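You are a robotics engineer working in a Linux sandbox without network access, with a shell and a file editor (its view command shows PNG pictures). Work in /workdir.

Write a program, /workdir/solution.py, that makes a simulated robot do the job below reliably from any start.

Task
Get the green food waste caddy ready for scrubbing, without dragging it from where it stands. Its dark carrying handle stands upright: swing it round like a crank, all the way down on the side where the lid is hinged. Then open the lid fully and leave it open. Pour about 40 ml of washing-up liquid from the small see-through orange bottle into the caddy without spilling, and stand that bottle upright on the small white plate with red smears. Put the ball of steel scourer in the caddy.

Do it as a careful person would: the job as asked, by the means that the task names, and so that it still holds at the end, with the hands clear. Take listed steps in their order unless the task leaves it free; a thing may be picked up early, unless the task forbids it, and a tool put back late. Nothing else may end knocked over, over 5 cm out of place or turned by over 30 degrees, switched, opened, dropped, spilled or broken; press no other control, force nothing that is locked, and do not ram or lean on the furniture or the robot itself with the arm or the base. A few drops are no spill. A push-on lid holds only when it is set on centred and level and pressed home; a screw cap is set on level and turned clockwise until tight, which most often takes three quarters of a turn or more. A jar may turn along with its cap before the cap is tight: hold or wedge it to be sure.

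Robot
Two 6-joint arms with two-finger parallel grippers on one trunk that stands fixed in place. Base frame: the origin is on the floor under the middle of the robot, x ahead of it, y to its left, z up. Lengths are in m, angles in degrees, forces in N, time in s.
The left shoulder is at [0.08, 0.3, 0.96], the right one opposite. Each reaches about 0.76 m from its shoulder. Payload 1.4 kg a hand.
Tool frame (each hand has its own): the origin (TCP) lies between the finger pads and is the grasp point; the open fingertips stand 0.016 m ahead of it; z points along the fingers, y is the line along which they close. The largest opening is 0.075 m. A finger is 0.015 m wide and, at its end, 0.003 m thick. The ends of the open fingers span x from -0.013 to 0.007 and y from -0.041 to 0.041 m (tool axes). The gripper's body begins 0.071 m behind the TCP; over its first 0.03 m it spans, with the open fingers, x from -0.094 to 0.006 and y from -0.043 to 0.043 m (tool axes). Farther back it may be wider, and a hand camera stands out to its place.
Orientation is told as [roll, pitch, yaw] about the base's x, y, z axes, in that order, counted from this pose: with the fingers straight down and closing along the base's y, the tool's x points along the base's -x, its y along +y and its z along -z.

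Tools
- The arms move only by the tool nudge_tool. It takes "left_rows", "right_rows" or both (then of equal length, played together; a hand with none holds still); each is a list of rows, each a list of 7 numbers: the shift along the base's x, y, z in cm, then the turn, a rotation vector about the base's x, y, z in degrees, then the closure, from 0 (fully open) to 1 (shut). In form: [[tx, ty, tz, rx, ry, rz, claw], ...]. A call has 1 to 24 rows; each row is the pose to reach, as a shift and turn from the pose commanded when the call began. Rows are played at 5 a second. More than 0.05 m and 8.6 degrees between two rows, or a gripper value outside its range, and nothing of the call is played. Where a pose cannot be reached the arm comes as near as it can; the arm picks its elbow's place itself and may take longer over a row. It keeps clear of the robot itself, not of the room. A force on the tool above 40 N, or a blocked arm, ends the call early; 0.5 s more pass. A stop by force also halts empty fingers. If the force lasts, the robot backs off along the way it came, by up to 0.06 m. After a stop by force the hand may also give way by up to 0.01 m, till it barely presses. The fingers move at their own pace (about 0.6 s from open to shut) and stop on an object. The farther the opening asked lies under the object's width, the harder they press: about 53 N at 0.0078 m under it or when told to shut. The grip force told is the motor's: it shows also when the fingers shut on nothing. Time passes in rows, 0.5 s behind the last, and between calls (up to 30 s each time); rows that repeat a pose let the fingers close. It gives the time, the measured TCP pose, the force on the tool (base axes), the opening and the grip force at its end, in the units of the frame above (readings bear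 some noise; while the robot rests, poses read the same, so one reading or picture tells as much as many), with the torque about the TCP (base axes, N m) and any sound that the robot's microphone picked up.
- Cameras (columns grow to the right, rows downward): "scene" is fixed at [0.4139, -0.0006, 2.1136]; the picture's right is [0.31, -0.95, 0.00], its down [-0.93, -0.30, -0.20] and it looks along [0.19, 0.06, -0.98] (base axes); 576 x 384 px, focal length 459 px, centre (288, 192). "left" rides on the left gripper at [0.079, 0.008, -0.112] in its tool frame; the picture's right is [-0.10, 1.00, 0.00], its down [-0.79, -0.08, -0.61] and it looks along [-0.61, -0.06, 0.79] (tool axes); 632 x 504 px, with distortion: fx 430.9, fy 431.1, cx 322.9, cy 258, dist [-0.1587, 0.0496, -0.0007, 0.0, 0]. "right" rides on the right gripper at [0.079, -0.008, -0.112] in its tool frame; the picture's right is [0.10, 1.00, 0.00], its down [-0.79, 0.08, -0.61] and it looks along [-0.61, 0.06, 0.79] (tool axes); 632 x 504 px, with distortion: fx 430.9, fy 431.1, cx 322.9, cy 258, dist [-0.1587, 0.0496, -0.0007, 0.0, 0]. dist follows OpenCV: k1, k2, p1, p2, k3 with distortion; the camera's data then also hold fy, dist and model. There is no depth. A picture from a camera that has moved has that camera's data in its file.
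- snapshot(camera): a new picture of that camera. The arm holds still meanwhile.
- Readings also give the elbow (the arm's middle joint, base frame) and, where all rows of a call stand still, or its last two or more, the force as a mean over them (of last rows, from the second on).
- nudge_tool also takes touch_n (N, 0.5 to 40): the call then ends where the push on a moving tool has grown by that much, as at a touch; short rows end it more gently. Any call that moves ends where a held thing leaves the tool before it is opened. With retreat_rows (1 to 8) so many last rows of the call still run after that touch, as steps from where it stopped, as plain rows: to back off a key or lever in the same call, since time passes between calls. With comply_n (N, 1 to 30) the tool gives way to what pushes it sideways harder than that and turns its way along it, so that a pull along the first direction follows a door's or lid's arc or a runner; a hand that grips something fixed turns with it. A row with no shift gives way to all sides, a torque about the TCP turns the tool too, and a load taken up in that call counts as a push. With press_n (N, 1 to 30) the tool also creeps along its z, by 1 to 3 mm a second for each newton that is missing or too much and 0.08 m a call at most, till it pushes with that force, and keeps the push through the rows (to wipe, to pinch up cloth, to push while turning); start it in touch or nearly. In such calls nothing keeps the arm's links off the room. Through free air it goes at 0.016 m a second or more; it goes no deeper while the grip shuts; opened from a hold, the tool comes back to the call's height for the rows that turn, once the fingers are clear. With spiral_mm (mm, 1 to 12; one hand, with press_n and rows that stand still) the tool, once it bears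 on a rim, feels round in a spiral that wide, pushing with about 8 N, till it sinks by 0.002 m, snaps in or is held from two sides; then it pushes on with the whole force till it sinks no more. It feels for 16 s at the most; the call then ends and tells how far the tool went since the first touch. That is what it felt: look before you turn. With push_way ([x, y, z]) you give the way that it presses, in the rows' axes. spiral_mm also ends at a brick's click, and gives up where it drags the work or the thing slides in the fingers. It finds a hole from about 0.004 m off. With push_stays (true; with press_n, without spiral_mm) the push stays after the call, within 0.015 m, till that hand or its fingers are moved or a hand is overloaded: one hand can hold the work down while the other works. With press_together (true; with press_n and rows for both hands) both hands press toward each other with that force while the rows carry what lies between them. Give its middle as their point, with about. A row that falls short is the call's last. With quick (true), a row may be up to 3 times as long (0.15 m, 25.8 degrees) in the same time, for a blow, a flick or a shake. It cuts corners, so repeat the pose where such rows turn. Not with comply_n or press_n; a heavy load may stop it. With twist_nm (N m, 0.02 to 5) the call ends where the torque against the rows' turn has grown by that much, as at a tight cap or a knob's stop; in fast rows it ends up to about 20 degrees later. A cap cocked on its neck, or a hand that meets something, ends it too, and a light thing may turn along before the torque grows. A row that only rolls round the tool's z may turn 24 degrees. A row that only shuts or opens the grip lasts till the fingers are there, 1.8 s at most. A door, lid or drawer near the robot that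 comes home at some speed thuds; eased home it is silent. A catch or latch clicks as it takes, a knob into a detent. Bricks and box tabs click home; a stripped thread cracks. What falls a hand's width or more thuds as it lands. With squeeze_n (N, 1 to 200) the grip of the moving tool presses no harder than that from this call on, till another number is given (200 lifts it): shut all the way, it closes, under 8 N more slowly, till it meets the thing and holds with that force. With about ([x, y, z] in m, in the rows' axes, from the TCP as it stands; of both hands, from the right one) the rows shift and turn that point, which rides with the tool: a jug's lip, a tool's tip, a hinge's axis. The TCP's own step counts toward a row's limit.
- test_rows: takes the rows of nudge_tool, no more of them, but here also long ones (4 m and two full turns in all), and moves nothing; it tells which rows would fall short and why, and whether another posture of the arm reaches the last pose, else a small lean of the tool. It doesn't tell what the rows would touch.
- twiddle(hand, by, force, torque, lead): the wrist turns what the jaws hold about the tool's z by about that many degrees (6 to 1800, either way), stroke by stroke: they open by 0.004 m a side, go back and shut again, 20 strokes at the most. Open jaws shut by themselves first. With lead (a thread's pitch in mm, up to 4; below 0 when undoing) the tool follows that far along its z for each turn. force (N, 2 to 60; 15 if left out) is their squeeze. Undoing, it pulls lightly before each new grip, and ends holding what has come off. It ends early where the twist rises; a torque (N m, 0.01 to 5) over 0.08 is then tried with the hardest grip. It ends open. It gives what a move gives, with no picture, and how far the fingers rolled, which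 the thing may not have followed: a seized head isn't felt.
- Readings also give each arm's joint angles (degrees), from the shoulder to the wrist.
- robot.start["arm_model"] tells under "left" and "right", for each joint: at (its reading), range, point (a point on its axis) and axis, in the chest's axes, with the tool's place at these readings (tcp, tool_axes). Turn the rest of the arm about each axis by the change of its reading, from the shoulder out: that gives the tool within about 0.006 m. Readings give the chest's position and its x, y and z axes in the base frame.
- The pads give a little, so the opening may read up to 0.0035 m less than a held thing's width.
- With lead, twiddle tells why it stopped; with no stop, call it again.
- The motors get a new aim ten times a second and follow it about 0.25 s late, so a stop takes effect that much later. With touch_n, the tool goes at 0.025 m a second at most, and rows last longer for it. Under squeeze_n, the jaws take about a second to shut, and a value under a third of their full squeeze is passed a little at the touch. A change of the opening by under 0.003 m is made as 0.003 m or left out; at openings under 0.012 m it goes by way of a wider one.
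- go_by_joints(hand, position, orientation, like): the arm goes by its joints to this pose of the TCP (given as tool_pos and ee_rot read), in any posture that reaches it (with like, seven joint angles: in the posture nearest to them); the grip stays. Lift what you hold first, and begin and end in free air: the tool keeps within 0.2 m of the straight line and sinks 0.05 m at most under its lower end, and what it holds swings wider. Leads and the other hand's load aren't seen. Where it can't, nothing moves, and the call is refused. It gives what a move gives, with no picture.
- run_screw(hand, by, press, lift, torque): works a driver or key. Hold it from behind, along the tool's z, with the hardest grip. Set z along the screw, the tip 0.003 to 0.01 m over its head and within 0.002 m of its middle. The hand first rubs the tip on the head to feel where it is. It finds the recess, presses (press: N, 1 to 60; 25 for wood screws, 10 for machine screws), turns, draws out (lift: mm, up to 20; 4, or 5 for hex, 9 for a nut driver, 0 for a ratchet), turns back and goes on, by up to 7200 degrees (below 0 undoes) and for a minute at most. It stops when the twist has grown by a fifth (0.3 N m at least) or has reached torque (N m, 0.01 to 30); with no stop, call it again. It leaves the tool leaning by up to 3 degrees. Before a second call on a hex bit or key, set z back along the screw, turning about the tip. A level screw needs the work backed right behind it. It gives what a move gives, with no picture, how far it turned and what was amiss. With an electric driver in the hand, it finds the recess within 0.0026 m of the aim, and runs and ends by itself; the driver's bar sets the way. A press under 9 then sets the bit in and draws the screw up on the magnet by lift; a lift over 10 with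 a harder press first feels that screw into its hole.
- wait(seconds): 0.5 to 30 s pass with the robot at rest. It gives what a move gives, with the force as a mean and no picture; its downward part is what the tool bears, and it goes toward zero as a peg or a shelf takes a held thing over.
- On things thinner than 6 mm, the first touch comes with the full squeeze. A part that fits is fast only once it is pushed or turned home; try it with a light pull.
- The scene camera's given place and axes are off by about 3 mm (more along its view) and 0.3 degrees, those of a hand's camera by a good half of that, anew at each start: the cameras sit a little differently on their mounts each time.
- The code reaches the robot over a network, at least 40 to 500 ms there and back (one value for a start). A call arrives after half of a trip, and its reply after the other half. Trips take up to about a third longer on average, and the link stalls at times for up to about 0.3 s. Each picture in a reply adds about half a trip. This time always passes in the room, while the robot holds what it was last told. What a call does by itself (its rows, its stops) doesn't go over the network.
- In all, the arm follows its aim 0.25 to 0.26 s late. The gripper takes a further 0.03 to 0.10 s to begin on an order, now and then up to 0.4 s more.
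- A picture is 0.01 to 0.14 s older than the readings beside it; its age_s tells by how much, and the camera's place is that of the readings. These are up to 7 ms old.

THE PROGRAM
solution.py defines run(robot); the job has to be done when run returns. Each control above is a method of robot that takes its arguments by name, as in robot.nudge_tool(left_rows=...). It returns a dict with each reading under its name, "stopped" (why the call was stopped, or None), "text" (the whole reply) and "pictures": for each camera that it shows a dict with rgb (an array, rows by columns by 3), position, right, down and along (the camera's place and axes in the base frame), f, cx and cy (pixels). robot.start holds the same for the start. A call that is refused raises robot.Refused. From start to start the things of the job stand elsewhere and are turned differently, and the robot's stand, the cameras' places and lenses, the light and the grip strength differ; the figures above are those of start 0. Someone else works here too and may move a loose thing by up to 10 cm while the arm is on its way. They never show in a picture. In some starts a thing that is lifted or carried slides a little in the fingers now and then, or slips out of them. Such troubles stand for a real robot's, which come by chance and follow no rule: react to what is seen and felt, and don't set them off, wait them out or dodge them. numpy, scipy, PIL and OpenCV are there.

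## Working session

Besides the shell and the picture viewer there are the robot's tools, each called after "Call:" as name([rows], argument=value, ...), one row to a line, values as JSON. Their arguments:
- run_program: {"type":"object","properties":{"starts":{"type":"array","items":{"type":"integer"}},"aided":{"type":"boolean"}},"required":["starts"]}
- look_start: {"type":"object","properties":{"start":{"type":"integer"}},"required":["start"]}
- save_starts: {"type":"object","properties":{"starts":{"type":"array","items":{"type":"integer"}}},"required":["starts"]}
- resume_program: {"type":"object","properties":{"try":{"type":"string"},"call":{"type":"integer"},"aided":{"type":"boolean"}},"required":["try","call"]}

Start 0 reads:
time_s: 0.0
left_tool_pos: [0.3065, 0.3001, 0.8856]
left_ee_rot: [0.4, -0.2, -0.5]
left_contact_force: [0.1, -0.8, -0.8]
left_moment: [-0.04, -0.02, -0.02]
left_finger_gap: 0.0749
left_gripper_force: 0.0
left_joint angles: [0.3, 7.8, 0.0, 118.1, 53.8, 90.4, -0.2]
left_elbow: [0.1161, 0.3002, 1.2221]
right_tool_pos: [0.3037, -0.3012, 0.8853]
right_ee_rot: [0.0, 0.4, 0.1]
right_contact_force: [-0.5, -1.2, -0.6]
right_moment: [0.01, 0.03, 0.01]
right_finger_gap: 0.0749
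right_gripper_force: 0.0
right_joint angles: [-0.2, 7.9, 0.0, 118.3, 54.2, 90.0, -0.3]
right_elbow: [0.116, -0.3001, 1.2209]
chest position: [0.0, -0.0001, 0.96]
chest axes: [[1.0, 0.0, 0.0], [0.0, 1.0, 0.0], [0.0, 0.0, 1.0]]
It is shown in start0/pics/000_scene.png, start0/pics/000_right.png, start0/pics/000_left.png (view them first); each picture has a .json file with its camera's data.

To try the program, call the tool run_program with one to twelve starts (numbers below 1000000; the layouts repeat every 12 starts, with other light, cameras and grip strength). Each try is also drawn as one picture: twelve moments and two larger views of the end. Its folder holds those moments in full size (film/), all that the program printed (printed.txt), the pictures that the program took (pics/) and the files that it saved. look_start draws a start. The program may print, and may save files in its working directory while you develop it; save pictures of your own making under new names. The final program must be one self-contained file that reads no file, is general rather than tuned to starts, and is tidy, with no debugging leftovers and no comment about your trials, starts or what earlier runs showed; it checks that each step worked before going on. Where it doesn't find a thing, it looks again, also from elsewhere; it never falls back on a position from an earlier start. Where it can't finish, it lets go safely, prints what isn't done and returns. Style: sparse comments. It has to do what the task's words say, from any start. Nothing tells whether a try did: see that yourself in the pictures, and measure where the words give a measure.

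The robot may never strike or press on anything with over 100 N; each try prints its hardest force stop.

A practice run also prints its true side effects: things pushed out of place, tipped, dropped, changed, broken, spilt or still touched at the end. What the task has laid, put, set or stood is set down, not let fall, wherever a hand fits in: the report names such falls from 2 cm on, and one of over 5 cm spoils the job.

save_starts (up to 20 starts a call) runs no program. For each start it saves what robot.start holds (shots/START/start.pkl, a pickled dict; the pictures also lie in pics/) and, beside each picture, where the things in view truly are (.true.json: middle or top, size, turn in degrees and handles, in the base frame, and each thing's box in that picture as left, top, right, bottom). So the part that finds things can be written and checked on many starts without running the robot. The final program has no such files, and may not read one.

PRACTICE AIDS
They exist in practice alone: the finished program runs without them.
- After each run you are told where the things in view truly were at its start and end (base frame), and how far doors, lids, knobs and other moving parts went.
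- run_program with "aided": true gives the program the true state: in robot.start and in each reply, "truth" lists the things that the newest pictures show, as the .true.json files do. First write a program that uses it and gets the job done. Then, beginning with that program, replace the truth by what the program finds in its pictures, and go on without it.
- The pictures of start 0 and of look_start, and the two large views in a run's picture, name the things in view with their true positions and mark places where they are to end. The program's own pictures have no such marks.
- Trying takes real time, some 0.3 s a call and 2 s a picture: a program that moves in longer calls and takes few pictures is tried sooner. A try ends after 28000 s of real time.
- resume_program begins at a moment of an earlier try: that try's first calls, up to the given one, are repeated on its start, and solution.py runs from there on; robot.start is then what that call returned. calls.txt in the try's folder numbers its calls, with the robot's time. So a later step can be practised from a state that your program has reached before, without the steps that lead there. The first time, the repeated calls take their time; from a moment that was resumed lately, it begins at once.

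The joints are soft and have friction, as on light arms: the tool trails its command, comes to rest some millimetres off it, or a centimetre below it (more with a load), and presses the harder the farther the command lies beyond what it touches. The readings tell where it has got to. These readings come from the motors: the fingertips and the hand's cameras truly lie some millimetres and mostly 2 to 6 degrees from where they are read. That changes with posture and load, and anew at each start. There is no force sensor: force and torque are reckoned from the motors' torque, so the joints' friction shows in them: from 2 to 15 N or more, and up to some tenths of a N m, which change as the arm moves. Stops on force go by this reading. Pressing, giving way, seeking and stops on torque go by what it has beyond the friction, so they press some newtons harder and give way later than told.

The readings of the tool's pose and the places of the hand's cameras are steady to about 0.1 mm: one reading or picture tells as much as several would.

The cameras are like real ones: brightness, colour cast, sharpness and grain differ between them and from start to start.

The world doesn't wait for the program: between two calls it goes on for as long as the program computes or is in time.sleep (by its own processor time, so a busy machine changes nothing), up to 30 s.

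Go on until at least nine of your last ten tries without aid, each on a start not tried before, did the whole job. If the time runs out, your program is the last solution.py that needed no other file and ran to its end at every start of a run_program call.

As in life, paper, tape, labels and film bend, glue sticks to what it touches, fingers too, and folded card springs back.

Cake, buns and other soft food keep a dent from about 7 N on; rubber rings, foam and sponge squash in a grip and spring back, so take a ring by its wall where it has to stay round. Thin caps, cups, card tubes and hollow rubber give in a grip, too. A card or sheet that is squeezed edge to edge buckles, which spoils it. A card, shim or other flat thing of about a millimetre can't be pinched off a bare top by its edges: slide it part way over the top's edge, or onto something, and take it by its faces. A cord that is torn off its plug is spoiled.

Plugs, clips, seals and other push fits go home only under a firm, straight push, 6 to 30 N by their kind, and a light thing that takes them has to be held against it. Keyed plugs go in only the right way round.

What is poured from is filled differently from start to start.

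```bash
cd /workdir; ls -laR . | head -50; nproc; free -g; python3 -c "import numpy, scipy, cv2, PIL; print(numpy.__version__, scipy.__version__, cv2.__version__, PIL.__version__)"; python3 --version
```

```text
.:
total 16
drwxr-xr-x  4 agent agent 4096 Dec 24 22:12 .
drwxr-xr-x 22 root  root  4096 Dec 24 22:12 ..
drwxr-xr-x  2 agent agent 4096 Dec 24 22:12 pics
drwxr-xr-x  3 agent agent 4096 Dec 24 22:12 start0

./pics:
total 8
drwxr-xr-x 2 agent agent 4096 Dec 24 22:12 .
drwxr-xr-x 4 agent agent 4096 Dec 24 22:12 ..

./start0:
total 12
drwxr-xr-x 3 agent agent 4096 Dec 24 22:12 .
drwxr-xr-x 4 agent agent 4096 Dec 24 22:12 ..
drwxr-xr-x 2 agent agent 4096 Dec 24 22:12 pics

./start0/pics:
total 1012
drwxr-xr-x 2 agent agent   4096 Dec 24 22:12 .
drwxr-xr-x 3 agent agent   4096 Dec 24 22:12 ..
-rw-r--r-- 1 agent agent    273 Jan  1  1970 000_left.json
-rw-r--r-- 1 agent agent 336436 Jan  1  1970 000_left.png
-rw-r--r-- 1 agent agent    273 Jan  1  1970 000_right.json
-rw-r--r-- 1 agent agent 328997 Jan  1  1970 000_right.png
-rw-r--r-- 1 agent agent    199 Jan  1  1970 000_scene.json
-rw-r--r-- 1 agent agent 339976 Jan  1  1970 000_scene.png
2
               total        used        free      shared  buff/cache   available
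Mem:               3           0           3           0           0           3
Swap:              0           0           0
2.3.5 1.16.1 4.12.0 12.3.0
Python 3.13.15
```

View /workdir/start0/pics/000_scene.png

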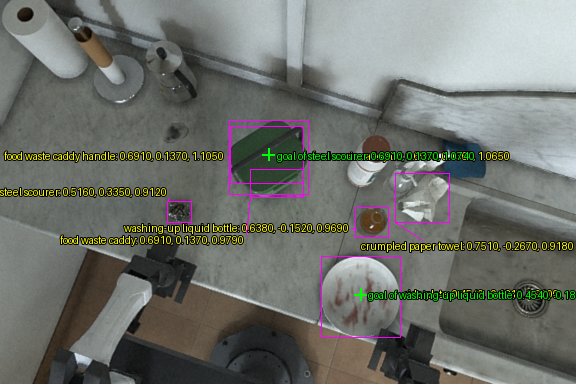

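View /workdir/start0/pics/000_right.png

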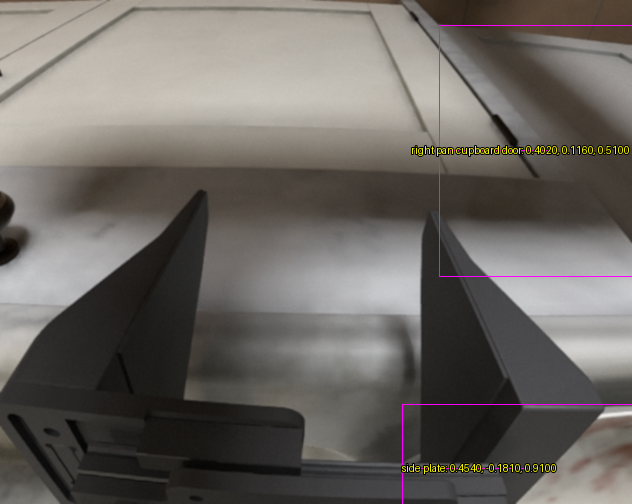

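View /workdir/start0/pics/000_left.png

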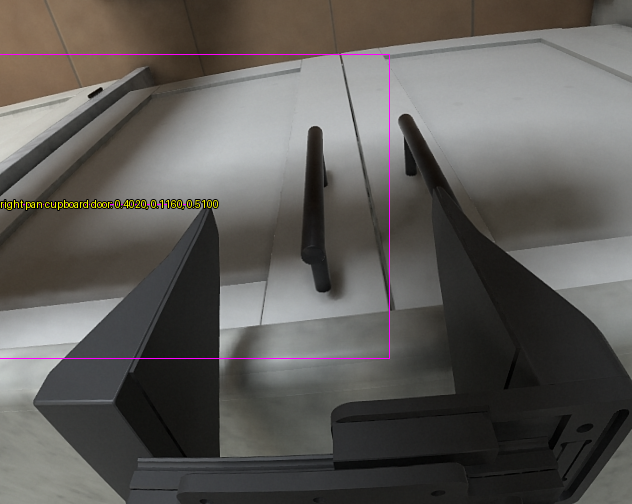

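Call:
save_starts(starts=[0,1,2,3,4,5,6,7,8,9,10,11])

```text
shots/0: start.pkl, pics/000_scene.true.json, pics/000_right.true.json, pics/000_left.true.json
shots/1: start.pkl, pics/000_scene.true.json, pics/000_right.true.json, pics/000_left.true.json
shots/2: start.pkl, pics/000_scene.true.json, pics/000_right.true.json, pics/000_left.true.json
shots/3: start.pkl, pics/000_scene.true.json, pics/000_right.true.json, pics/000_left.true.json
shots/4: start.pkl, pics/000_scene.true.json, pics/000_right.true.json, pics/000_left.true.json
shots/5: start.pkl, pics/000_scene.true.json, pics/000_right.true.json, pics/000_left.true.json
shots/6: start.pkl, pics/000_scene.true.json, pics/000_right.true.json, pics/000_left.true.json
shots/7: start.pkl, pics/000_scene.true.json, pics/000_right.true.json, pics/000_left.true.json
shots/8: start.pkl, pics/000_scene.true.json, pics/000_right.true.json, pics/000_left.true.json
shots/9: start.pkl, pics/000_scene.true.json, pics/000_right.true.json, pics/000_left.true.json
shots/10: start.pkl, pics/000_scene.true.json, pics/000_right.true.json, pics/000_left.true.json
shots/11: start.pkl, pics/000_scene.true.json, pics/000_right.true.json, pics/000_left.true.json
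```

```bash
cd /workdir; cat start0/pics/*.json; ls -R shots | head -40
```

```text
{"position": [0.2266, 0.3083, 0.9992], "right": [0.107, 0.9942, 0.0076], "down": [0.783, -0.0889, 0.6156], "along": [0.6127, -0.0599, -0.7881], "f": 430.9, "cx": 322.9, "cy": 258.0, "fy": 431.1, "dist": [-0.1587, 0.0496, -0.0007, 0.0, 0], "model": "radial", "age_s": 0.017}{"position": [0.2255, -0.309, 0.9965], "right": [-0.099, 0.9951, -0.0005], "down": [0.7907, 0.079, 0.6071], "along": [0.6041, 0.0598, -0.7946], "f": 430.9, "cx": 322.9, "cy": 258.0, "fy": 431.1, "dist": [-0.1587, 0.0496, -0.0007, 0.0, 0], "model": "radial", "age_s": 0.023}{"position": [0.4139, -0.0006, 2.1136], "right": [0.3059, -0.9521, 0.0], "down": [-0.9323, -0.2996, -0.2025], "along": [0.1928, 0.0619, -0.9793], "f": 459.0, "cx": 288.0, "cy": 192.0, "age_s": 0.052}shots:
0
1
10
11
2
3
4
5
6
7
8
9

shots/0:
pics
start.pkl

shots/0/pics:
000_left.json
000_left.png
000_left.true.json
000_right.json
000_right.png
000_right.true.json
000_scene.json
000_scene.png
000_scene.true.json

shots/1:
pics
start.pkl

shots/1/pics:
000_left.json
000_left.png
000_left.true.json
000_right.json
000_right.png
000_right.true.json
```

```bash
cd /workdir; cat shots/0/pics/000_scene.true.json; echo; python3 -c "
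import pickle,pprint
d=pickle.load(open('shots/0/start.pkl','rb'))
for k,v in d.items():
    if k=='pictures':
        for c,p in v.items(): print(c,{a:(b if a!='rgb' else b.shape) for a,b in p.items()})
    else: print(k, ':', v)
"
python3 -c "
from PIL import Image
W=Image.new('RGB',(576*3,384*4))
for i in range(12):
    W.paste(Image.open(f'shots/{i}/pics/000_scene.png'),(576*(i%3),384*(i//3)))
W.save('m.png')
"
```

```text
{"time_s": 0.0, "things": [{"name": "food waste caddy handle", "centre": [0.691, 0.137, 1.105], "handles": [[0.691, 0.137, 1.132]], "moves": "turns", "axis": [0.78, -0.63, 0.0], "pivot": [0.691, 0.137, 1.03], "now": 0.0, "shut_open": [-94.0, 94.0], "box": [230, 126, 303, 183]}, {"name": "food waste caddy lid", "centre": [0.69, 0.136, 1.065], "handles": [[0.643, 0.078, 1.063]], "moves": "turns", "axis": [-0.78, 0.63, 0.0], "pivot": [0.735, 0.192, 1.059], "now": -0.0, "shut_open": [0.0, 108.0], "box": [229, 120, 308, 194]}, {"name": "washing-up liquid bottle", "centre": [0.638, -0.152, 0.969], "size": [0.068, 0.067, 0.139], "yaw": 17.0, "tilt": 0, "foot_top_z": [0.9, 1.039], "box": [355, 207, 388, 237]}, {"name": "food waste caddy", "centre": [0.691, 0.137, 0.979], "size": [0.166, 0.14, 0.158], "yaw": -39.0, "tilt": 0, "foot_top_z": [0.9, 1.058], "box": [250, 169, 303, 197]}, {"name": "side plate", "centre": [0.454, -0.181, 0.91], "size": [0.2, 0.197, 0.02], "yaw": 5.0, "tilt": 0, "foot_top_z": [0.9, 0.92], "box": [321, 256, 400, 337]}, {"name": "steel scourer", "centre": [0.516, 0.335, 0.912], "size": [0.062, 0.05, 0.025], "yaw": 87.0, "tilt": 0, "foot_top_z": [0.9, 0.925], "box": [167, 201, 191, 222]}, {"name": "right pan cupboard door", "centre": [0.402, 0.116, 0.51], "handles": [[0.355, 0.289, 0.745]], "moves": "turns", "axis": [0.0, 0.0, 1.0],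 "pivot": [0.393, -0.093, 0.508], "now": 0.0, "shut_open": [0.0, 108.0]}, {"name": "crumpled paper towel", "centre": [0.751, -0.267, 0.918], "corners": [[0.825, -0.269, 0.9], [0.715, -0.204, 0.902], [0.691, -0.277, 0.901], [0.801, -0.323, 0.919]], "top_z": 0.963, "own_corners": [[0.705, -0.213, 0.9], [0.807, -0.304, 0.892], [0.825, -0.269, 0.9], [0.715, -0.204, 0.902]], "lies_open": 0.55, "box": [395, 173, 449, 222]}]}
stopped : None
text : time_s: 0.0
left_tool_pos: [0.3065, 0.3001, 0.8856]
left_ee_rot: [0.4, -0.2, -0.5]
left_contact_force: [0.1, -0.8, -0.8]
left_moment: [-0.04, -0.02, -0.02]
left_finger_gap: 0.0749
left_gripper_force: 0.0
left_joint angles: [0.3, 7.8, 0.0, 118.1, 53.8, 90.4, -0.2]
left_elbow: [0.1161, 0.3002, 1.2221]
right_tool_pos: [0.3037, -0.3012, 0.8853]
right_ee_rot: [0.0, 0.4, 0.1]
right_contact_force: [-0.5, -1.2, -0.6]
right_moment: [0.01, 0.03, 0.01]
right_finger_gap: 0.0749
right_gripper_force: 0.0
right_joint angles: [-0.2, 7.9, 0.0, 118.3, 54.2, 90.0, -0.3]
right_elbow: [0.116, -0.3001, 1.2209]
chest position: [0.0, -0.0001, 0.96]
chest axes: [[1.0, 0.0, 0.0], [0.0, 1.0, 0.0], [0.0, 0.0, 1.0]]
time_s : 0.0
left_tool_pos : [0.3065, 0.3001, 0.8856]
left_ee_rot : [0.4, -0.2, -0.5]
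left_contact_force : [0.1, -0.8, -0.8]
left_moment : [-0.04, -0.02, -0.02]
left_finger_gap : 0.0749
left_gripper_force : 0.0
left_joint angles : [0.3, 7.8, 0.0, 118.1, 53.8, 90.4, -0.2]
left_elbow : [0.1161, 0.3002, 1.2221]
right_tool_pos : [0.3037, -0.3012, 0.8853]
right_ee_rot : [0.0, 0.4, 0.1]
right_contact_force : [-0.5, -1.2, -0.6]
right_moment : [0.01, 0.03, 0.01]
right_finger_gap : 0.0749
right_gripper_force : 0.0
right_joint angles : [-0.2, 7.9, 0.0, 118.3, 54.2, 90.0, -0.3]
right_elbow : [0.116, -0.3001, 1.2209]
chest position : [0.0, -0.0001, 0.96]
chest axes : [[1.0, 0.0, 0.0], [0.0, 1.0, 0.0], [0.0, 0.0, 1.0]]
scene {'position': array([ 4.1390e-01, -6.0000e-04,  2.1136e+00]), 'right': array([ 0.3059, -0.9521,  0.    ]), 'down': array([-0.9323, -0.2996, -0.2025]), 'along': array([ 0.1928,  0.0619, -0.9793]), 'f': 459.0, 'cx': 288.0, 'cy': 192.0, 'age_s': 0.052, 'rgb': (384, 576, 3)}
right {'position': array([ 0.2255, -0.309 ,  0.9965]), 'right': array([-9.900e-02,  9.951e-01, -5.000e-04]), 'down': array([0.7907, 0.079 , 0.6071]), 'along': array([ 0.6041,  0.0598, -0.7946]), 'f': 430.9, 'cx': 322.9, 'cy': 258.0, 'fy': 431.1, 'dist': array([-0.1587,  0.0496, -0.0007,  0.    ,  0.    ]), 'model': 'radial', 'age_s': 0.023, 'rgb': (504, 632, 3)}
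left {'position': array([0.2266, 0.3083, 0.9992]), 'right': array([0.107 , 0.9942, 0.0076]), 'down': array([ 0.783 , -0.0889,  0.6156]), 'along': array([ 0.6127, -0.0599, -0.7881]), 'f': 430.9, 'cx': 322.9, 'cy': 258.0, 'fy': 431.1, 'dist': array([-0.1587,  0.0496, -0.0007,  0.    ,  0.    ]), 'model': 'radial', 'age_s': 0.017, 'rgb': (504, 632, 3)}
arm_model : {'left': {'at': [0.31, 7.84, 0.0, 118.15, 53.77, 90.45, -0.23], 'range': [[-148.0, 173.0], [-88.0, 118.0], [0.0, 0.0], [2.0, 175.0], [-88.0, 88.0], [2.0, 178.0], [-118.0, 118.0]], 'point': [[0.06, 0.3, -0.0409], [0.08, 0.2999, 0.0], [0.08, 0.2999, 0.0], [0.116, 0.2997, 0.2615], [0.3495, 0.2984, 0.1661], [0.3893, 0.2982, 0.0923], [0.35, 0.2987, 0.0568]], 'axis': [[0.0, 0.0, -1.0], [0.0055, 1.0, 0.0], [0.0, 0.0, 0.0], [0.0055, 1.0, 0.0], [0.0055, 1.0, 0.0], [1.0, -0.0055, 0.0042], [-0.0043, -0.0078, 1.0]], 'slides': [False, False, False, False, False, False, False], 'tcp': [0.3065, 0.3001, -0.0743], 'tool_axes': [[-0.9999, 0.0095, -0.0042], [0.0094, 0.9999, 0.0078], [0.0043, 0.0078, -1.0]]}, 'right': {'at': [-0.2, 7.92, 0.0, 118.3, 54.19, 90.03, -0.29], 'range': [[-148.0, 173.0], [-88.0, 118.0], [0.0, 0.0], [2.0, 175.0], [-88.0, 88.0], [2.0, 178.0], [-118.0, 118.0]], 'point': [[0.06, -0.3, -0.0409], [0.08, -0.3, 0.0], [0.08, -0.3, 0.0], [0.1164, -0.3002, 0.2615], [0.3495, -0.301, 0.1651], [0.3885, -0.3012, 0.0908], [0.3487, -0.301, 0.0558]], 'axis': [[0.0, 0.0, 1.0], [0.0035, 1.0, 0.0], [0.0, 0.0, 0.0], [0.0035, 1.0, 0.0], [0.0035, 1.0, 0.0], [-1.0, 0.0035, 0.0071], [-0.0071, -0.0006, -1.0]], 'slides': [False, False, False, False, False, False, False], 'tcp': [0.3038, -0.3012, -0.0749], 'tool_axes': [[-1.0, -0.0016, 0.0071], [-0.0016, 1.0, -0.0006], [-0.0071, -0.0006, -1.0]]}}
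```

View /workdir/m.png

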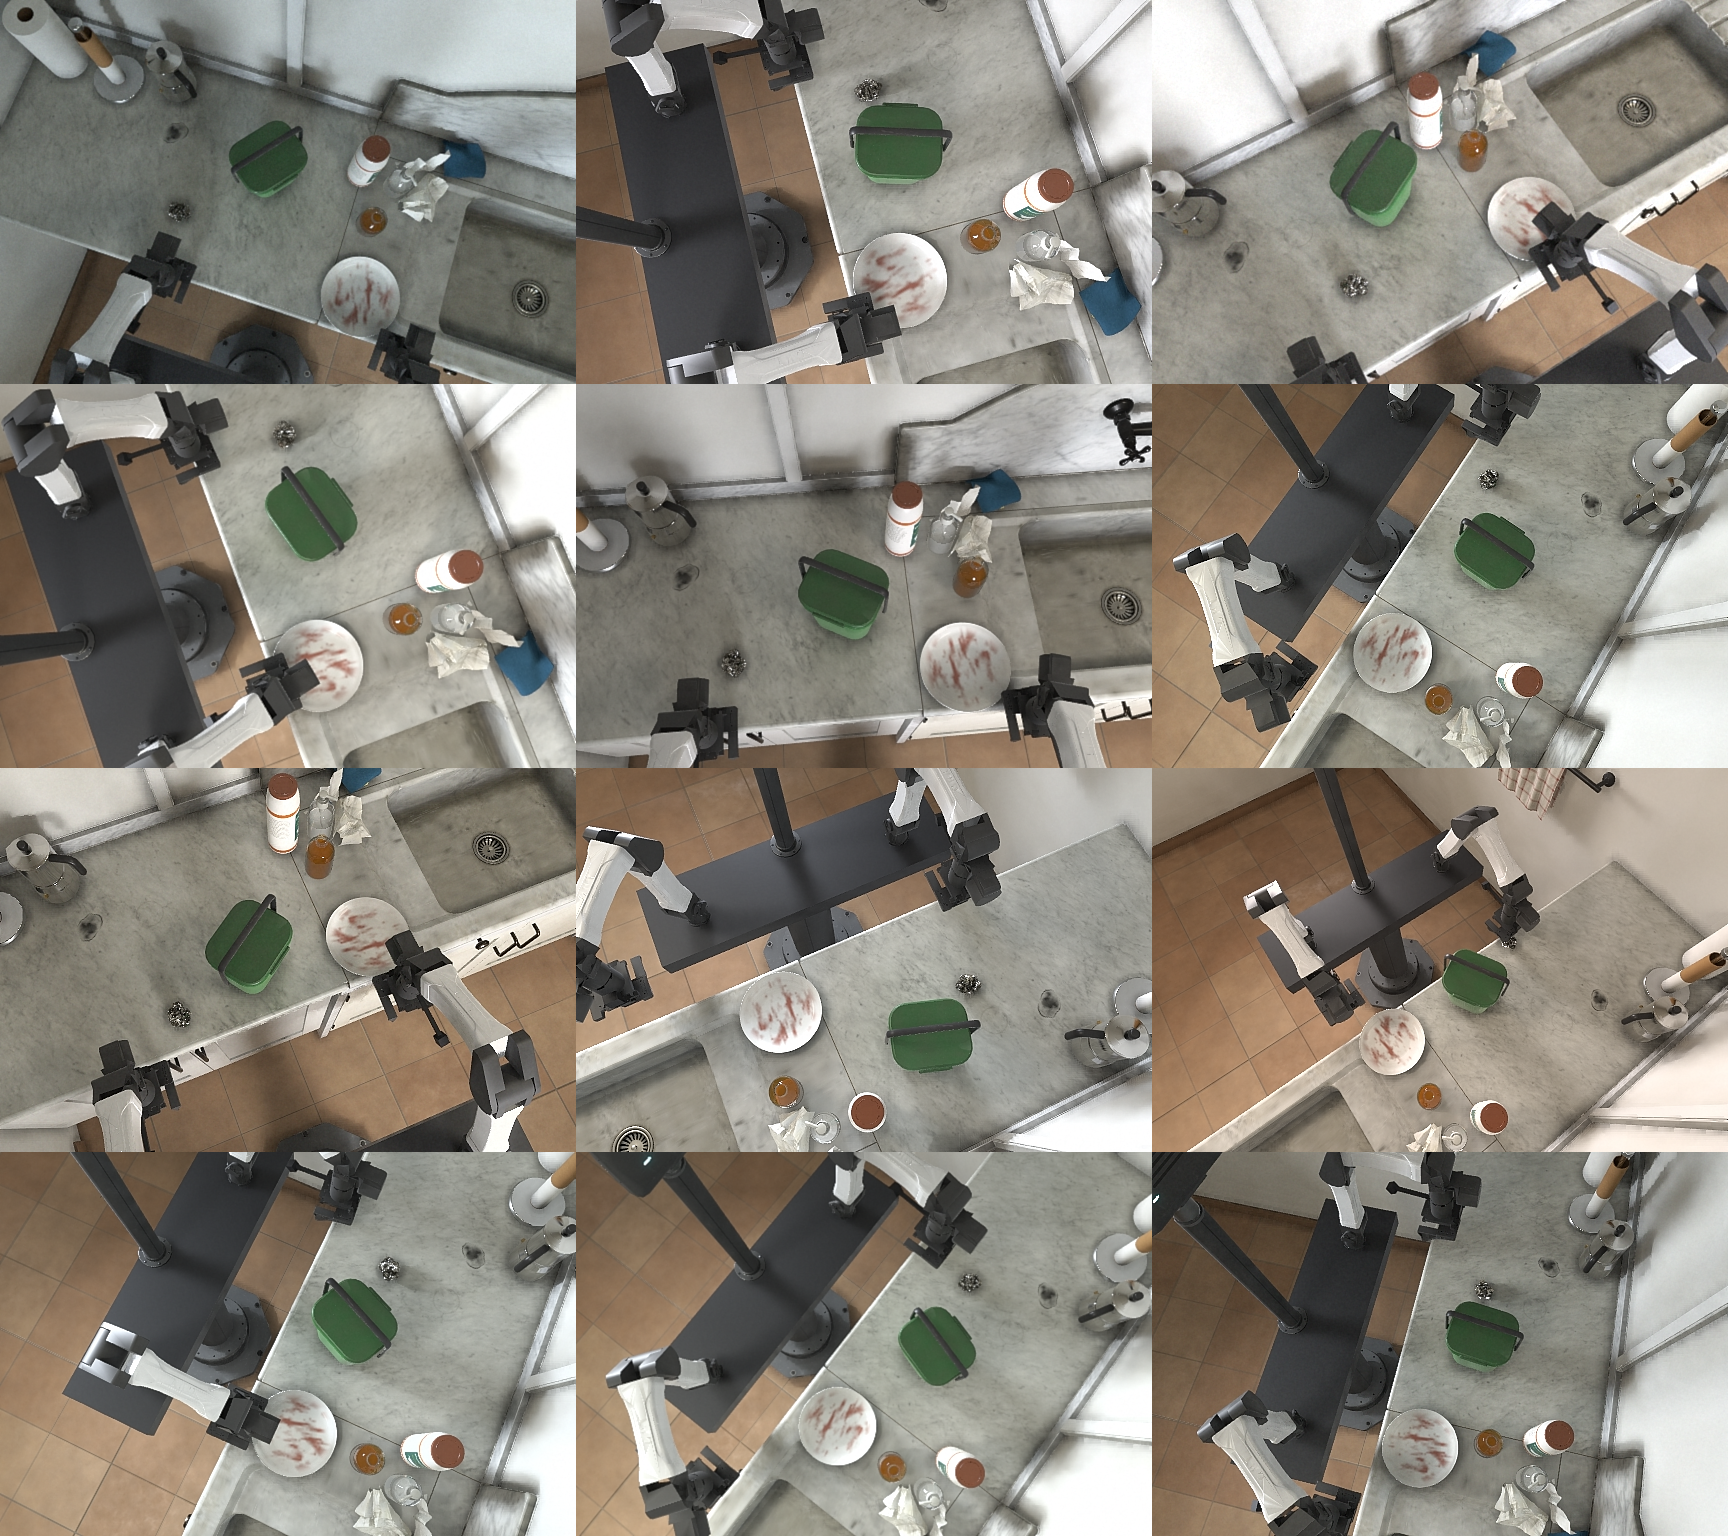

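```bash
cd /workdir; cat > tab.py <<'E'
import json,pickle,sys,numpy as np
for i in map(int,sys.argv[1:]):
    d=pickle.load(open(f'shots/{i}/start.pkl','rb'))
    T={t['name']:t for t in json.load(open(f'shots/{i}/pics/000_scene.true.json'))['things']}
    print('==',i,'cam',d['pictures']['scene']['position'],d['pictures']['scene']['f'],'L',d['left_tool_pos'],'R',d['right_tool_pos'], d['chest position'], d['chest axes'])
    for n,t in T.items():
        if 'door' in n: continue
        print('   ',n,{k:v for k,v in t.items() if k not in('name','box','moves','corners','own_corners','shut_open')})
E
python3 tab.py 0 1 2 3 4 5 6 7 8 9 10 11
```

```text
== 0 cam [ 4.1390e-01 -6.0000e-04  2.1136e+00] 459.0 L [0.3065, 0.3001, 0.8856] R [0.3037, -0.3012, 0.8853] [0.0, -0.0001, 0.96] [[1.0, 0.0, 0.0], [0.0, 1.0, 0.0], [0.0, 0.0, 1.0]]
    food waste caddy handle {'centre': [0.691, 0.137, 1.105], 'handles': [[0.691, 0.137, 1.132]], 'axis': [0.78, -0.63, 0.0], 'pivot': [0.691, 0.137, 1.03], 'now': 0.0}
    food waste caddy lid {'centre': [0.69, 0.136, 1.065], 'handles': [[0.643, 0.078, 1.063]], 'axis': [-0.78, 0.63, 0.0], 'pivot': [0.735, 0.192, 1.059], 'now': -0.0}
    washing-up liquid bottle {'centre': [0.638, -0.152, 0.969], 'size': [0.068, 0.067, 0.139], 'yaw': 17.0, 'tilt': 0, 'foot_top_z': [0.9, 1.039]}
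    food waste caddy {'centre': [0.691, 0.137, 0.979], 'size': [0.166, 0.14, 0.158], 'yaw': -39.0, 'tilt': 0, 'foot_top_z': [0.9, 1.058]}
    side plate {'centre': [0.454, -0.181, 0.91], 'size': [0.2, 0.197, 0.02], 'yaw': 5.0, 'tilt': 0, 'foot_top_z': [0.9, 0.92]}
    steel scourer {'centre': [0.516, 0.335, 0.912], 'size': [0.062, 0.05, 0.025], 'yaw': 87.0, 'tilt': 0, 'foot_top_z': [0.9, 0.925]}
    crumpled paper towel {'centre': [0.751, -0.267, 0.918], 'top_z': 0.963, 'lies_open': 0.55}
== 1 cam [ 0.3971 -0.2229  2.0518] 527.5 L [0.3059, 0.3029, 0.8841] R [0.305, -0.302, 0.8841] [-0.0, 0.0001, 0.9599] [[1.0, 0.0, 0.0], [0.0, 1.0, 0.0], [0.0, 0.0, 1.0]]
    food waste caddy handle {'centre': [0.526, 0.021, 1.105], 'handles': [[0.527, 0.021, 1.132]], 'axis': [-0.95, 0.3, 0.0], 'pivot': [0.527, 0.021, 1.03], 'now': 0.0}
    food waste caddy lid {'centre': [0.527, 0.022, 1.065], 'handles': [[0.55, 0.094, 1.063]], 'axis': [0.95, -0.3, 0.0], 'pivot': [0.506, -0.046, 1.059], 'now': -0.0}
    washing-up liquid bottle {'centre': [0.65, -0.192, 0.969], 'size': [0.068, 0.067, 0.139], 'yaw': -81.0, 'tilt': 0, 'foot_top_z': [0.9, 1.039]}
    food waste caddy {'centre': [0.527, 0.021, 0.979], 'size': [0.166, 0.14, 0.158], 'yaw': 163.0, 'tilt': 0, 'foot_top_z': [0.9, 1.058]}
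    side plate {'centre': [0.467, -0.234, 0.91], 'size': [0.2, 0.197, 0.02], 'yaw': 4.0, 'tilt': 0, 'foot_top_z': [0.9, 0.92]}
    steel scourer {'centre': [0.511, 0.192, 0.912], 'size': [0.062, 0.05, 0.025], 'yaw': -163.0, 'tilt': 0, 'foot_top_z': [0.9, 0.925]}
    crumpled paper towel {'centre': [0.751, -0.317, 0.918], 'top_z': 0.963, 'lies_open': 0.55}
== 2 cam [0.2408 0.1172 2.0527] 527.5 L [0.3065, 0.2978, 0.8852] R [0.2998, -0.2455, 0.8844] [-0.0001, -0.0001, 0.9601] [[1.0, 0.0, 0.0], [0.0, 1.0, 0.0], [0.0, 0.0, 1.0]]
    food waste caddy handle {'centre': [0.678, 0.026, 1.105], 'handles': [[0.678, 0.025, 1.132]], 'axis': [-0.49, 0.87, 0.0], 'pivot': [0.678, 0.025, 1.03], 'now': 0.0}
    food waste caddy lid {'centre': [0.679, 0.026, 1.065], 'handles': [[0.744, 0.062, 1.063]], 'axis': [0.49, -0.87, 0.0], 'pivot': [0.617, -0.009, 1.059], 'now': -0.0}
    washing-up liquid bottle {'centre': [0.657, -0.205, 0.969], 'size': [0.068, 0.067, 0.139], 'yaw': -58.0, 'tilt': 0, 'foot_top_z': [0.9, 1.039]}
    food waste caddy {'centre': [0.678, 0.025, 0.979], 'size': [0.166, 0.14, 0.158], 'yaw': 119.0, 'tilt': 0, 'foot_top_z': [0.9, 1.058]}
    side plate {'centre': [0.459, -0.243, 0.91], 'size': [0.2, 0.197, 0.02], 'yaw': 15.0, 'tilt': 0, 'foot_top_z': [0.9, 0.92]}
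    steel scourer {'centre': [0.524, 0.172, 0.912], 'size': [0.062, 0.05, 0.025], 'yaw': -121.0, 'tilt': 0, 'foot_top_z': [0.9, 0.925]}
== 3 cam [ 0.4274 -0.1136  2.069 ] 521.5 L [0.3089, 0.2983, 0.8862] R [0.2993, -0.2433, 0.8849] [-0.0001, -0.0, 0.9601] [[1.0, 0.0, 0.0], [0.0, 1.0, 0.0], [0.0, 0.0, 1.0]]
    food waste caddy handle {'centre': [0.544, 0.056, 1.105], 'handles': [[0.544, 0.055, 1.132]], 'axis': [-0.26, 0.97, 0.0], 'pivot': [0.544, 0.055, 1.03], 'now': 0.0}
    food waste caddy lid {'centre': [0.545, 0.055, 1.065], 'handles': [[0.617, 0.074, 1.063]], 'axis': [0.26, -0.97, 0.0], 'pivot': [0.476, 0.037, 1.059], 'now': -0.0}
    washing-up liquid bottle {'centre': [0.659, -0.207, 0.969], 'size': [0.068, 0.067, 0.139], 'yaw': 159.0, 'tilt': 0, 'foot_top_z': [0.9, 1.039]}
    food waste caddy {'centre': [0.544, 0.055, 0.979], 'size': [0.166, 0.14, 0.158], 'yaw': 105.0, 'tilt': 0, 'foot_top_z': [0.9, 1.058]}
    side plate {'centre': [0.456, -0.239, 0.91], 'size': [0.2, 0.197, 0.02], 'yaw': 165.0, 'tilt': 0, 'foot_top_z': [0.9, 0.92]}
    steel scourer {'centre': [0.569, 0.271, 0.912], 'size': [0.062, 0.05, 0.025], 'yaw': -96.0, 'tilt': 0, 'foot_top_z': [0.9, 0.925]}
== 4 cam [ 2.075e-01 -2.000e-04  2.062e+00] 527.5 L [0.306, 0.3002, 0.8849] R [0.292, -0.3775, 0.8844] [0.0001, 0.0001, 0.9598] [[1.0, 0.0, 0.0], [0.0, 1.0, 0.0], [0.0, 0.0, 1.0]]
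    food waste caddy handle {'centre': [0.597, -0.001, 1.105], 'handles': [[0.597, 0.0, 1.132]], 'axis': [-0.47, -0.88, 0.0], 'pivot': [0.597, 0.0, 1.03], 'now': 0.0}
    food waste caddy lid {'centre': [0.596, 0.001, 1.065], 'handles': [[0.53, 0.036, 1.063]], 'axis': [0.47, 0.88, 0.0], 'pivot': [0.659, -0.033, 1.059], 'now': -0.0}
    washing-up liquid bottle {'centre': [0.643, -0.289, 0.969], 'size': [0.068, 0.067, 0.139], 'yaw': -4.0, 'tilt': 0, 'foot_top_z': [0.9, 1.039]}
    food waste caddy {'centre': [0.597, 0.0, 0.979], 'size': [0.166, 0.14, 0.158], 'yaw': -118.0, 'tilt': 0, 'foot_top_z': [0.9, 1.058]}
    side plate {'centre': [0.448, -0.252, 0.91], 'size': [0.2, 0.197, 0.02], 'yaw': 177.0, 'tilt': 0, 'foot_top_z': [0.9, 0.92]}
    steel scourer {'centre': [0.501, 0.257, 0.912], 'size': [0.062, 0.05, 0.025], 'yaw': 18.0, 'tilt': 0, 'foot_top_z': [0.9, 0.925]}
== 5 cam [ 0.5428 -0.2544  2.0629] 444.4 L [0.3044, 0.2979, 1.0332] R [0.2378, -0.4614, 1.0339] [-0.0, 0.0002, 0.96] [[1.0, 0.0, 0.0], [0.0, 1.0, 0.0], [0.0, 0.0, 1.0]]
    food waste caddy handle {'centre': [0.515, 0.024, 1.105], 'handles': [[0.516, 0.024, 1.132]], 'axis': [-1.0, 0.06, 0.0], 'pivot': [0.516, 0.024, 1.03], 'now': 0.0}
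    food waste caddy lid {'centre': [0.516, 0.025, 1.065], 'handles': [[0.521, 0.1, 1.063]], 'axis': [1.0, -0.06, 0.0], 'pivot': [0.512, -0.046, 1.059], 'now': -0.0}
    washing-up liquid bottle {'centre': [0.588, -0.332, 0.969], 'size': [0.068, 0.067, 0.139], 'yaw': 103.0, 'tilt': 0, 'foot_top_z': [0.9, 1.039]}
    food waste caddy {'centre': [0.516, 0.024, 0.979], 'size': [0.166, 0.14, 0.158], 'yaw': 177.0, 'tilt': 0, 'foot_top_z': [0.9, 1.058]}
    side plate {'centre': [0.43, -0.3, 0.91], 'size': [0.2, 0.197, 0.02], 'yaw': -90.0, 'tilt': 0, 'foot_top_z': [0.9, 0.92]}
    steel scourer {'centre': [0.395, 0.235, 0.912], 'size': [0.062, 0.05, 0.025], 'yaw': 93.0, 'tilt': 0, 'foot_top_z': [0.9, 0.925]}
== 6 cam [0.2782 0.0606 2.0545] 513.6 L [0.3973, 0.3019, 0.8851] R [0.3979, -0.3019, 0.8845] [0.0001, 0.0001, 0.9599] [[1.0, 0.0, 0.0], [0.0, 1.0, 0.0], [0.0, 0.0, 1.0]]
    food waste caddy handle {'centre': [0.634, -0.008, 1.105], 'handles': [[0.634, -0.008, 1.132]], 'axis': [0.59, -0.81, 0.0], 'pivot': [0.634, -0.008, 1.03], 'now': 0.0}
    food waste caddy lid {'centre': [0.633, -0.009, 1.065], 'handles': [[0.573, -0.053, 1.063]], 'axis': [-0.59, 0.81, 0.0], 'pivot': [0.691, 0.033, 1.059], 'now': -0.0}
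    washing-up liquid bottle {'centre': [0.814, -0.249, 0.969], 'size': [0.068, 0.067, 0.139], 'yaw': 101.0, 'tilt': 0, 'foot_top_z': [0.9, 1.039]}
    food waste caddy {'centre': [0.634, -0.008, 0.979], 'size': [0.166, 0.14, 0.158], 'yaw': -54.0, 'tilt': 0, 'foot_top_z': [0.9, 1.058]}
    side plate {'centre': [0.597, -0.284, 0.91], 'size': [0.2, 0.197, 0.02], 'yaw': -103.0, 'tilt': 0, 'foot_top_z': [0.9, 0.92]}
    steel scourer {'centre': [0.584, 0.192, 0.912], 'size': [0.062, 0.05, 0.025], 'yaw': 19.0, 'tilt': 0, 'foot_top_z': [0.9, 0.925]}
== 7 cam [ 0.7171 -0.1047  2.0796] 484.0 L [0.3061, 0.3004, 1.0331] R [0.2364, -0.4625, 1.0341] [-0.0001, -0.0001, 0.9599] [[1.0, 0.0, 0.0], [0.0, 1.0, 0.0], [0.0, 0.0, 1.0]]
    food waste caddy handle {'centre': [0.629, 0.091, 1.105], 'handles': [[0.629, 0.09, 1.132]], 'axis': [0.3, 0.95, 0.0], 'pivot': [0.629, 0.09, 1.03], 'now': 0.0}
    food waste caddy lid {'centre': [0.63, 0.09, 1.065], 'handles': [[0.701, 0.067, 1.063]], 'axis': [-0.3, -0.95, 0.0], 'pivot': [0.562, 0.111, 1.059], 'now': -0.0}
    washing-up liquid bottle {'centre': [0.603, -0.241, 0.969], 'size': [0.068, 0.067, 0.139], 'yaw': -4.0, 'tilt': 0, 'foot_top_z': [0.9, 1.039]}
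    food waste caddy {'centre': [0.629, 0.09, 0.979], 'size': [0.166, 0.14, 0.158], 'yaw': 72.0, 'tilt': 0, 'foot_top_z': [0.9, 1.058]}
    side plate {'centre': [0.418, -0.187, 0.91], 'size': [0.2, 0.197, 0.02], 'yaw': 166.0, 'tilt': 0, 'foot_top_z': [0.9, 0.92]}
    steel scourer {'centre': [0.544, 0.264, 0.912], 'size': [0.062, 0.05, 0.025], 'yaw': 82.0, 'tilt': 0, 'foot_top_z': [0.9, 0.925]}
== 8 cam [ 0.7919 -0.2358  2.0019] 352.5 L [0.3965, 0.3028, 0.8847] R [0.3058, -0.3022, 0.884] [0.0, 0.0002, 0.9599] [[1.0, 0.0, 0.0], [0.0, 1.0, 0.0], [0.0, 0.0, 1.0]]
    food waste caddy handle {'centre': [0.561, 0.049, 1.105], 'handles': [[0.56, 0.049, 1.132]], 'axis': [0.87, 0.48, 0.0], 'pivot': [0.56, 0.049, 1.03], 'now': 0.0}
    food waste caddy lid {'centre': [0.561, 0.048, 1.065], 'handles': [[0.597, -0.017, 1.063]], 'axis': [-0.87, -0.48, 0.0], 'pivot': [0.526, 0.11, 1.059], 'now': -0.0}
    washing-up liquid bottle {'centre': [0.737, -0.237, 0.969], 'size': [0.068, 0.067, 0.139], 'yaw': 89.0, 'tilt': 0, 'foot_top_z': [0.9, 1.039]}
    food waste caddy {'centre': [0.56, 0.049, 0.979], 'size': [0.166, 0.14, 0.158], 'yaw': 29.0, 'tilt': 0, 'foot_top_z': [0.9, 1.058]}
    side plate {'centre': [0.539, -0.237, 0.91], 'size': [0.2, 0.197, 0.02], 'yaw': -3.0, 'tilt': 0, 'foot_top_z': [0.9, 0.92]}
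    steel scourer {'centre': [0.486, 0.272, 0.912], 'size': [0.062, 0.05, 0.025], 'yaw': 178.0, 'tilt': 0, 'foot_top_z': [0.9, 0.925]}
    carafe {'centre': [0.628, 0.215, 0.644], 'size': [0.098, 0.098, 0.25], 'yaw': -90.0, 'tilt': 0, 'foot_top_z': [0.519, 0.769]}
== 9 cam [ 0.4933 -0.319   2.0477] 477.1 L [0.3055, 0.2998, 0.8847] R [0.308, -0.3002, 0.8846] [0.0, 0.0003, 0.96] [[1.0, 0.0, 0.0], [0.0, 1.0, 0.0], [0.0, 0.0, 1.0]]
    food waste caddy handle {'centre': [0.506, -0.014, 1.105], 'handles': [[0.507, -0.014, 1.132]], 'axis': [-0.9, 0.43, 0.0], 'pivot': [0.507, -0.014, 1.03], 'now': 0.0}
    food waste caddy lid {'centre': [0.508, -0.013, 1.065], 'handles': [[0.539, 0.055, 1.063]], 'axis': [0.9, -0.43, 0.0], 'pivot': [0.477, -0.077, 1.059], 'now': -0.0}
    washing-up liquid bottle {'centre': [0.661, -0.263, 0.969], 'size': [0.068, 0.067, 0.139], 'yaw': 88.0, 'tilt': 0, 'foot_top_z': [0.9, 1.039]}
    food waste caddy {'centre': [0.507, -0.014, 0.979], 'size': [0.166, 0.14, 0.158], 'yaw': 155.0, 'tilt': 0, 'foot_top_z': [0.9, 1.058]}
    side plate {'centre': [0.489, -0.278, 0.91], 'size': [0.2, 0.197, 0.02], 'yaw': -173.0, 'tilt': 0, 'foot_top_z': [0.9, 0.92]}
    steel scourer {'centre': [0.539, 0.193, 0.912], 'size': [0.062, 0.05, 0.025], 'yaw': -52.0, 'tilt': 0, 'foot_top_z': [0.9, 0.925]}
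    crumpled paper towel {'centre': [0.751, -0.367, 0.918], 'top_z': 0.963, 'lies_open': 0.55}
== 10 cam [ 0.4594 -0.1256  2.115 ] 457.3 L [0.3059, 0.298, 1.0333] R [0.2381, -0.4608, 1.0341] [0.0, -0.0, 0.96] [[1.0, 0.0, 0.0], [0.0, 1.0, 0.0], [0.0, 0.0, 1.0]]
    food waste caddy handle {'centre': [0.504, 0.094, 1.105], 'handles': [[0.505, 0.094, 1.132]], 'axis': [-0.96, 0.3, 0.0], 'pivot': [0.505, 0.094, 1.03], 'now': 0.0}
    food waste caddy lid {'centre': [0.505, 0.095, 1.065], 'handles': [[0.527, 0.167, 1.063]], 'axis': [0.96, -0.3, 0.0], 'pivot': [0.484, 0.027, 1.059], 'now': -0.0}
    washing-up liquid bottle {'centre': [0.599, -0.195, 0.969], 'size': [0.068, 0.067, 0.139], 'yaw': 159.0, 'tilt': 0, 'foot_top_z': [0.9, 1.039]}
    food waste caddy {'centre': [0.505, 0.094, 0.979], 'size': [0.166, 0.14, 0.158], 'yaw': 163.0, 'tilt': 0, 'foot_top_z': [0.9, 1.058]}
    side plate {'centre': [0.43, -0.2, 0.91], 'size': [0.2, 0.197, 0.02], 'yaw': -90.0, 'tilt': 0, 'foot_top_z': [0.9, 0.92]}
    steel scourer {'centre': [0.48, 0.323, 0.912], 'size': [0.062, 0.05, 0.025], 'yaw': 57.0, 'tilt': 0, 'foot_top_z': [0.9, 0.925]}
== 11 cam [ 0.4943 -0.3285  2.0516] 424.0 L [0.3051, 0.3003, 1.033] R [0.237, -0.4627, 1.0343] [-0.0, -0.0, 0.9602] [[1.0, 0.0, 0.0], [0.0, 1.0, 0.0], [0.0, 0.0, 1.0]]
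    food waste caddy handle {'centre': [0.513, 0.016, 1.105], 'handles': [[0.512, 0.016, 1.132]], 'axis': [0.99, -0.1, 0.0], 'pivot': [0.512, 0.016, 1.03], 'now': 0.0}
    food waste caddy lid {'centre': [0.512, 0.015, 1.065], 'handles': [[0.504, -0.06, 1.063]], 'axis': [-0.99, 0.1, 0.0], 'pivot': [0.519, 0.086, 1.059], 'now': -0.0}
    washing-up liquid bottle {'centre': [0.587, -0.231, 0.969], 'size': [0.068, 0.067, 0.139], 'yaw': -161.0, 'tilt': 0, 'foot_top_z': [0.9, 1.039]}
    food waste caddy {'centre': [0.512, 0.016, 0.979], 'size': [0.166, 0.14, 0.158], 'yaw': -6.0, 'tilt': 0, 'foot_top_z': [0.9, 1.058]}
    side plate {'centre': [0.419, -0.277, 0.91], 'size': [0.2, 0.197, 0.02], 'yaw': 176.0, 'tilt': 0, 'foot_top_z': [0.9, 0.92]}
    steel scourer {'centre': [0.492, 0.201, 0.912], 'size': [0.062, 0.05, 0.025], 'yaw': 137.0, 'tilt': 0, 'foot_top_z': [0.9, 0.925]}
```

```bash
cd /workdir; python3 -c "
from PIL import Image
import json
W=Image.new('RGB',(480*4,480*3))
for i in range(12):
    T={t['name']:t for t in json.load(open(f'shots/{i}/pics/000_scene.true.json'))['things']}
    b=T['food waste caddy lid']['box']; cx,cy=(b[0]+b[2])//2,(b[1]+b[3])//2
    W.paste(Image.open(f'shots/{i}/pics/000_scene.png').crop((cx-60,cy-60,cx+60,cy+60)).resize((480,480),Image.BICUBIC),(480*(i%4),480*(i//4)))
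W.save('m.png')
"
```

```text
(no output)
```

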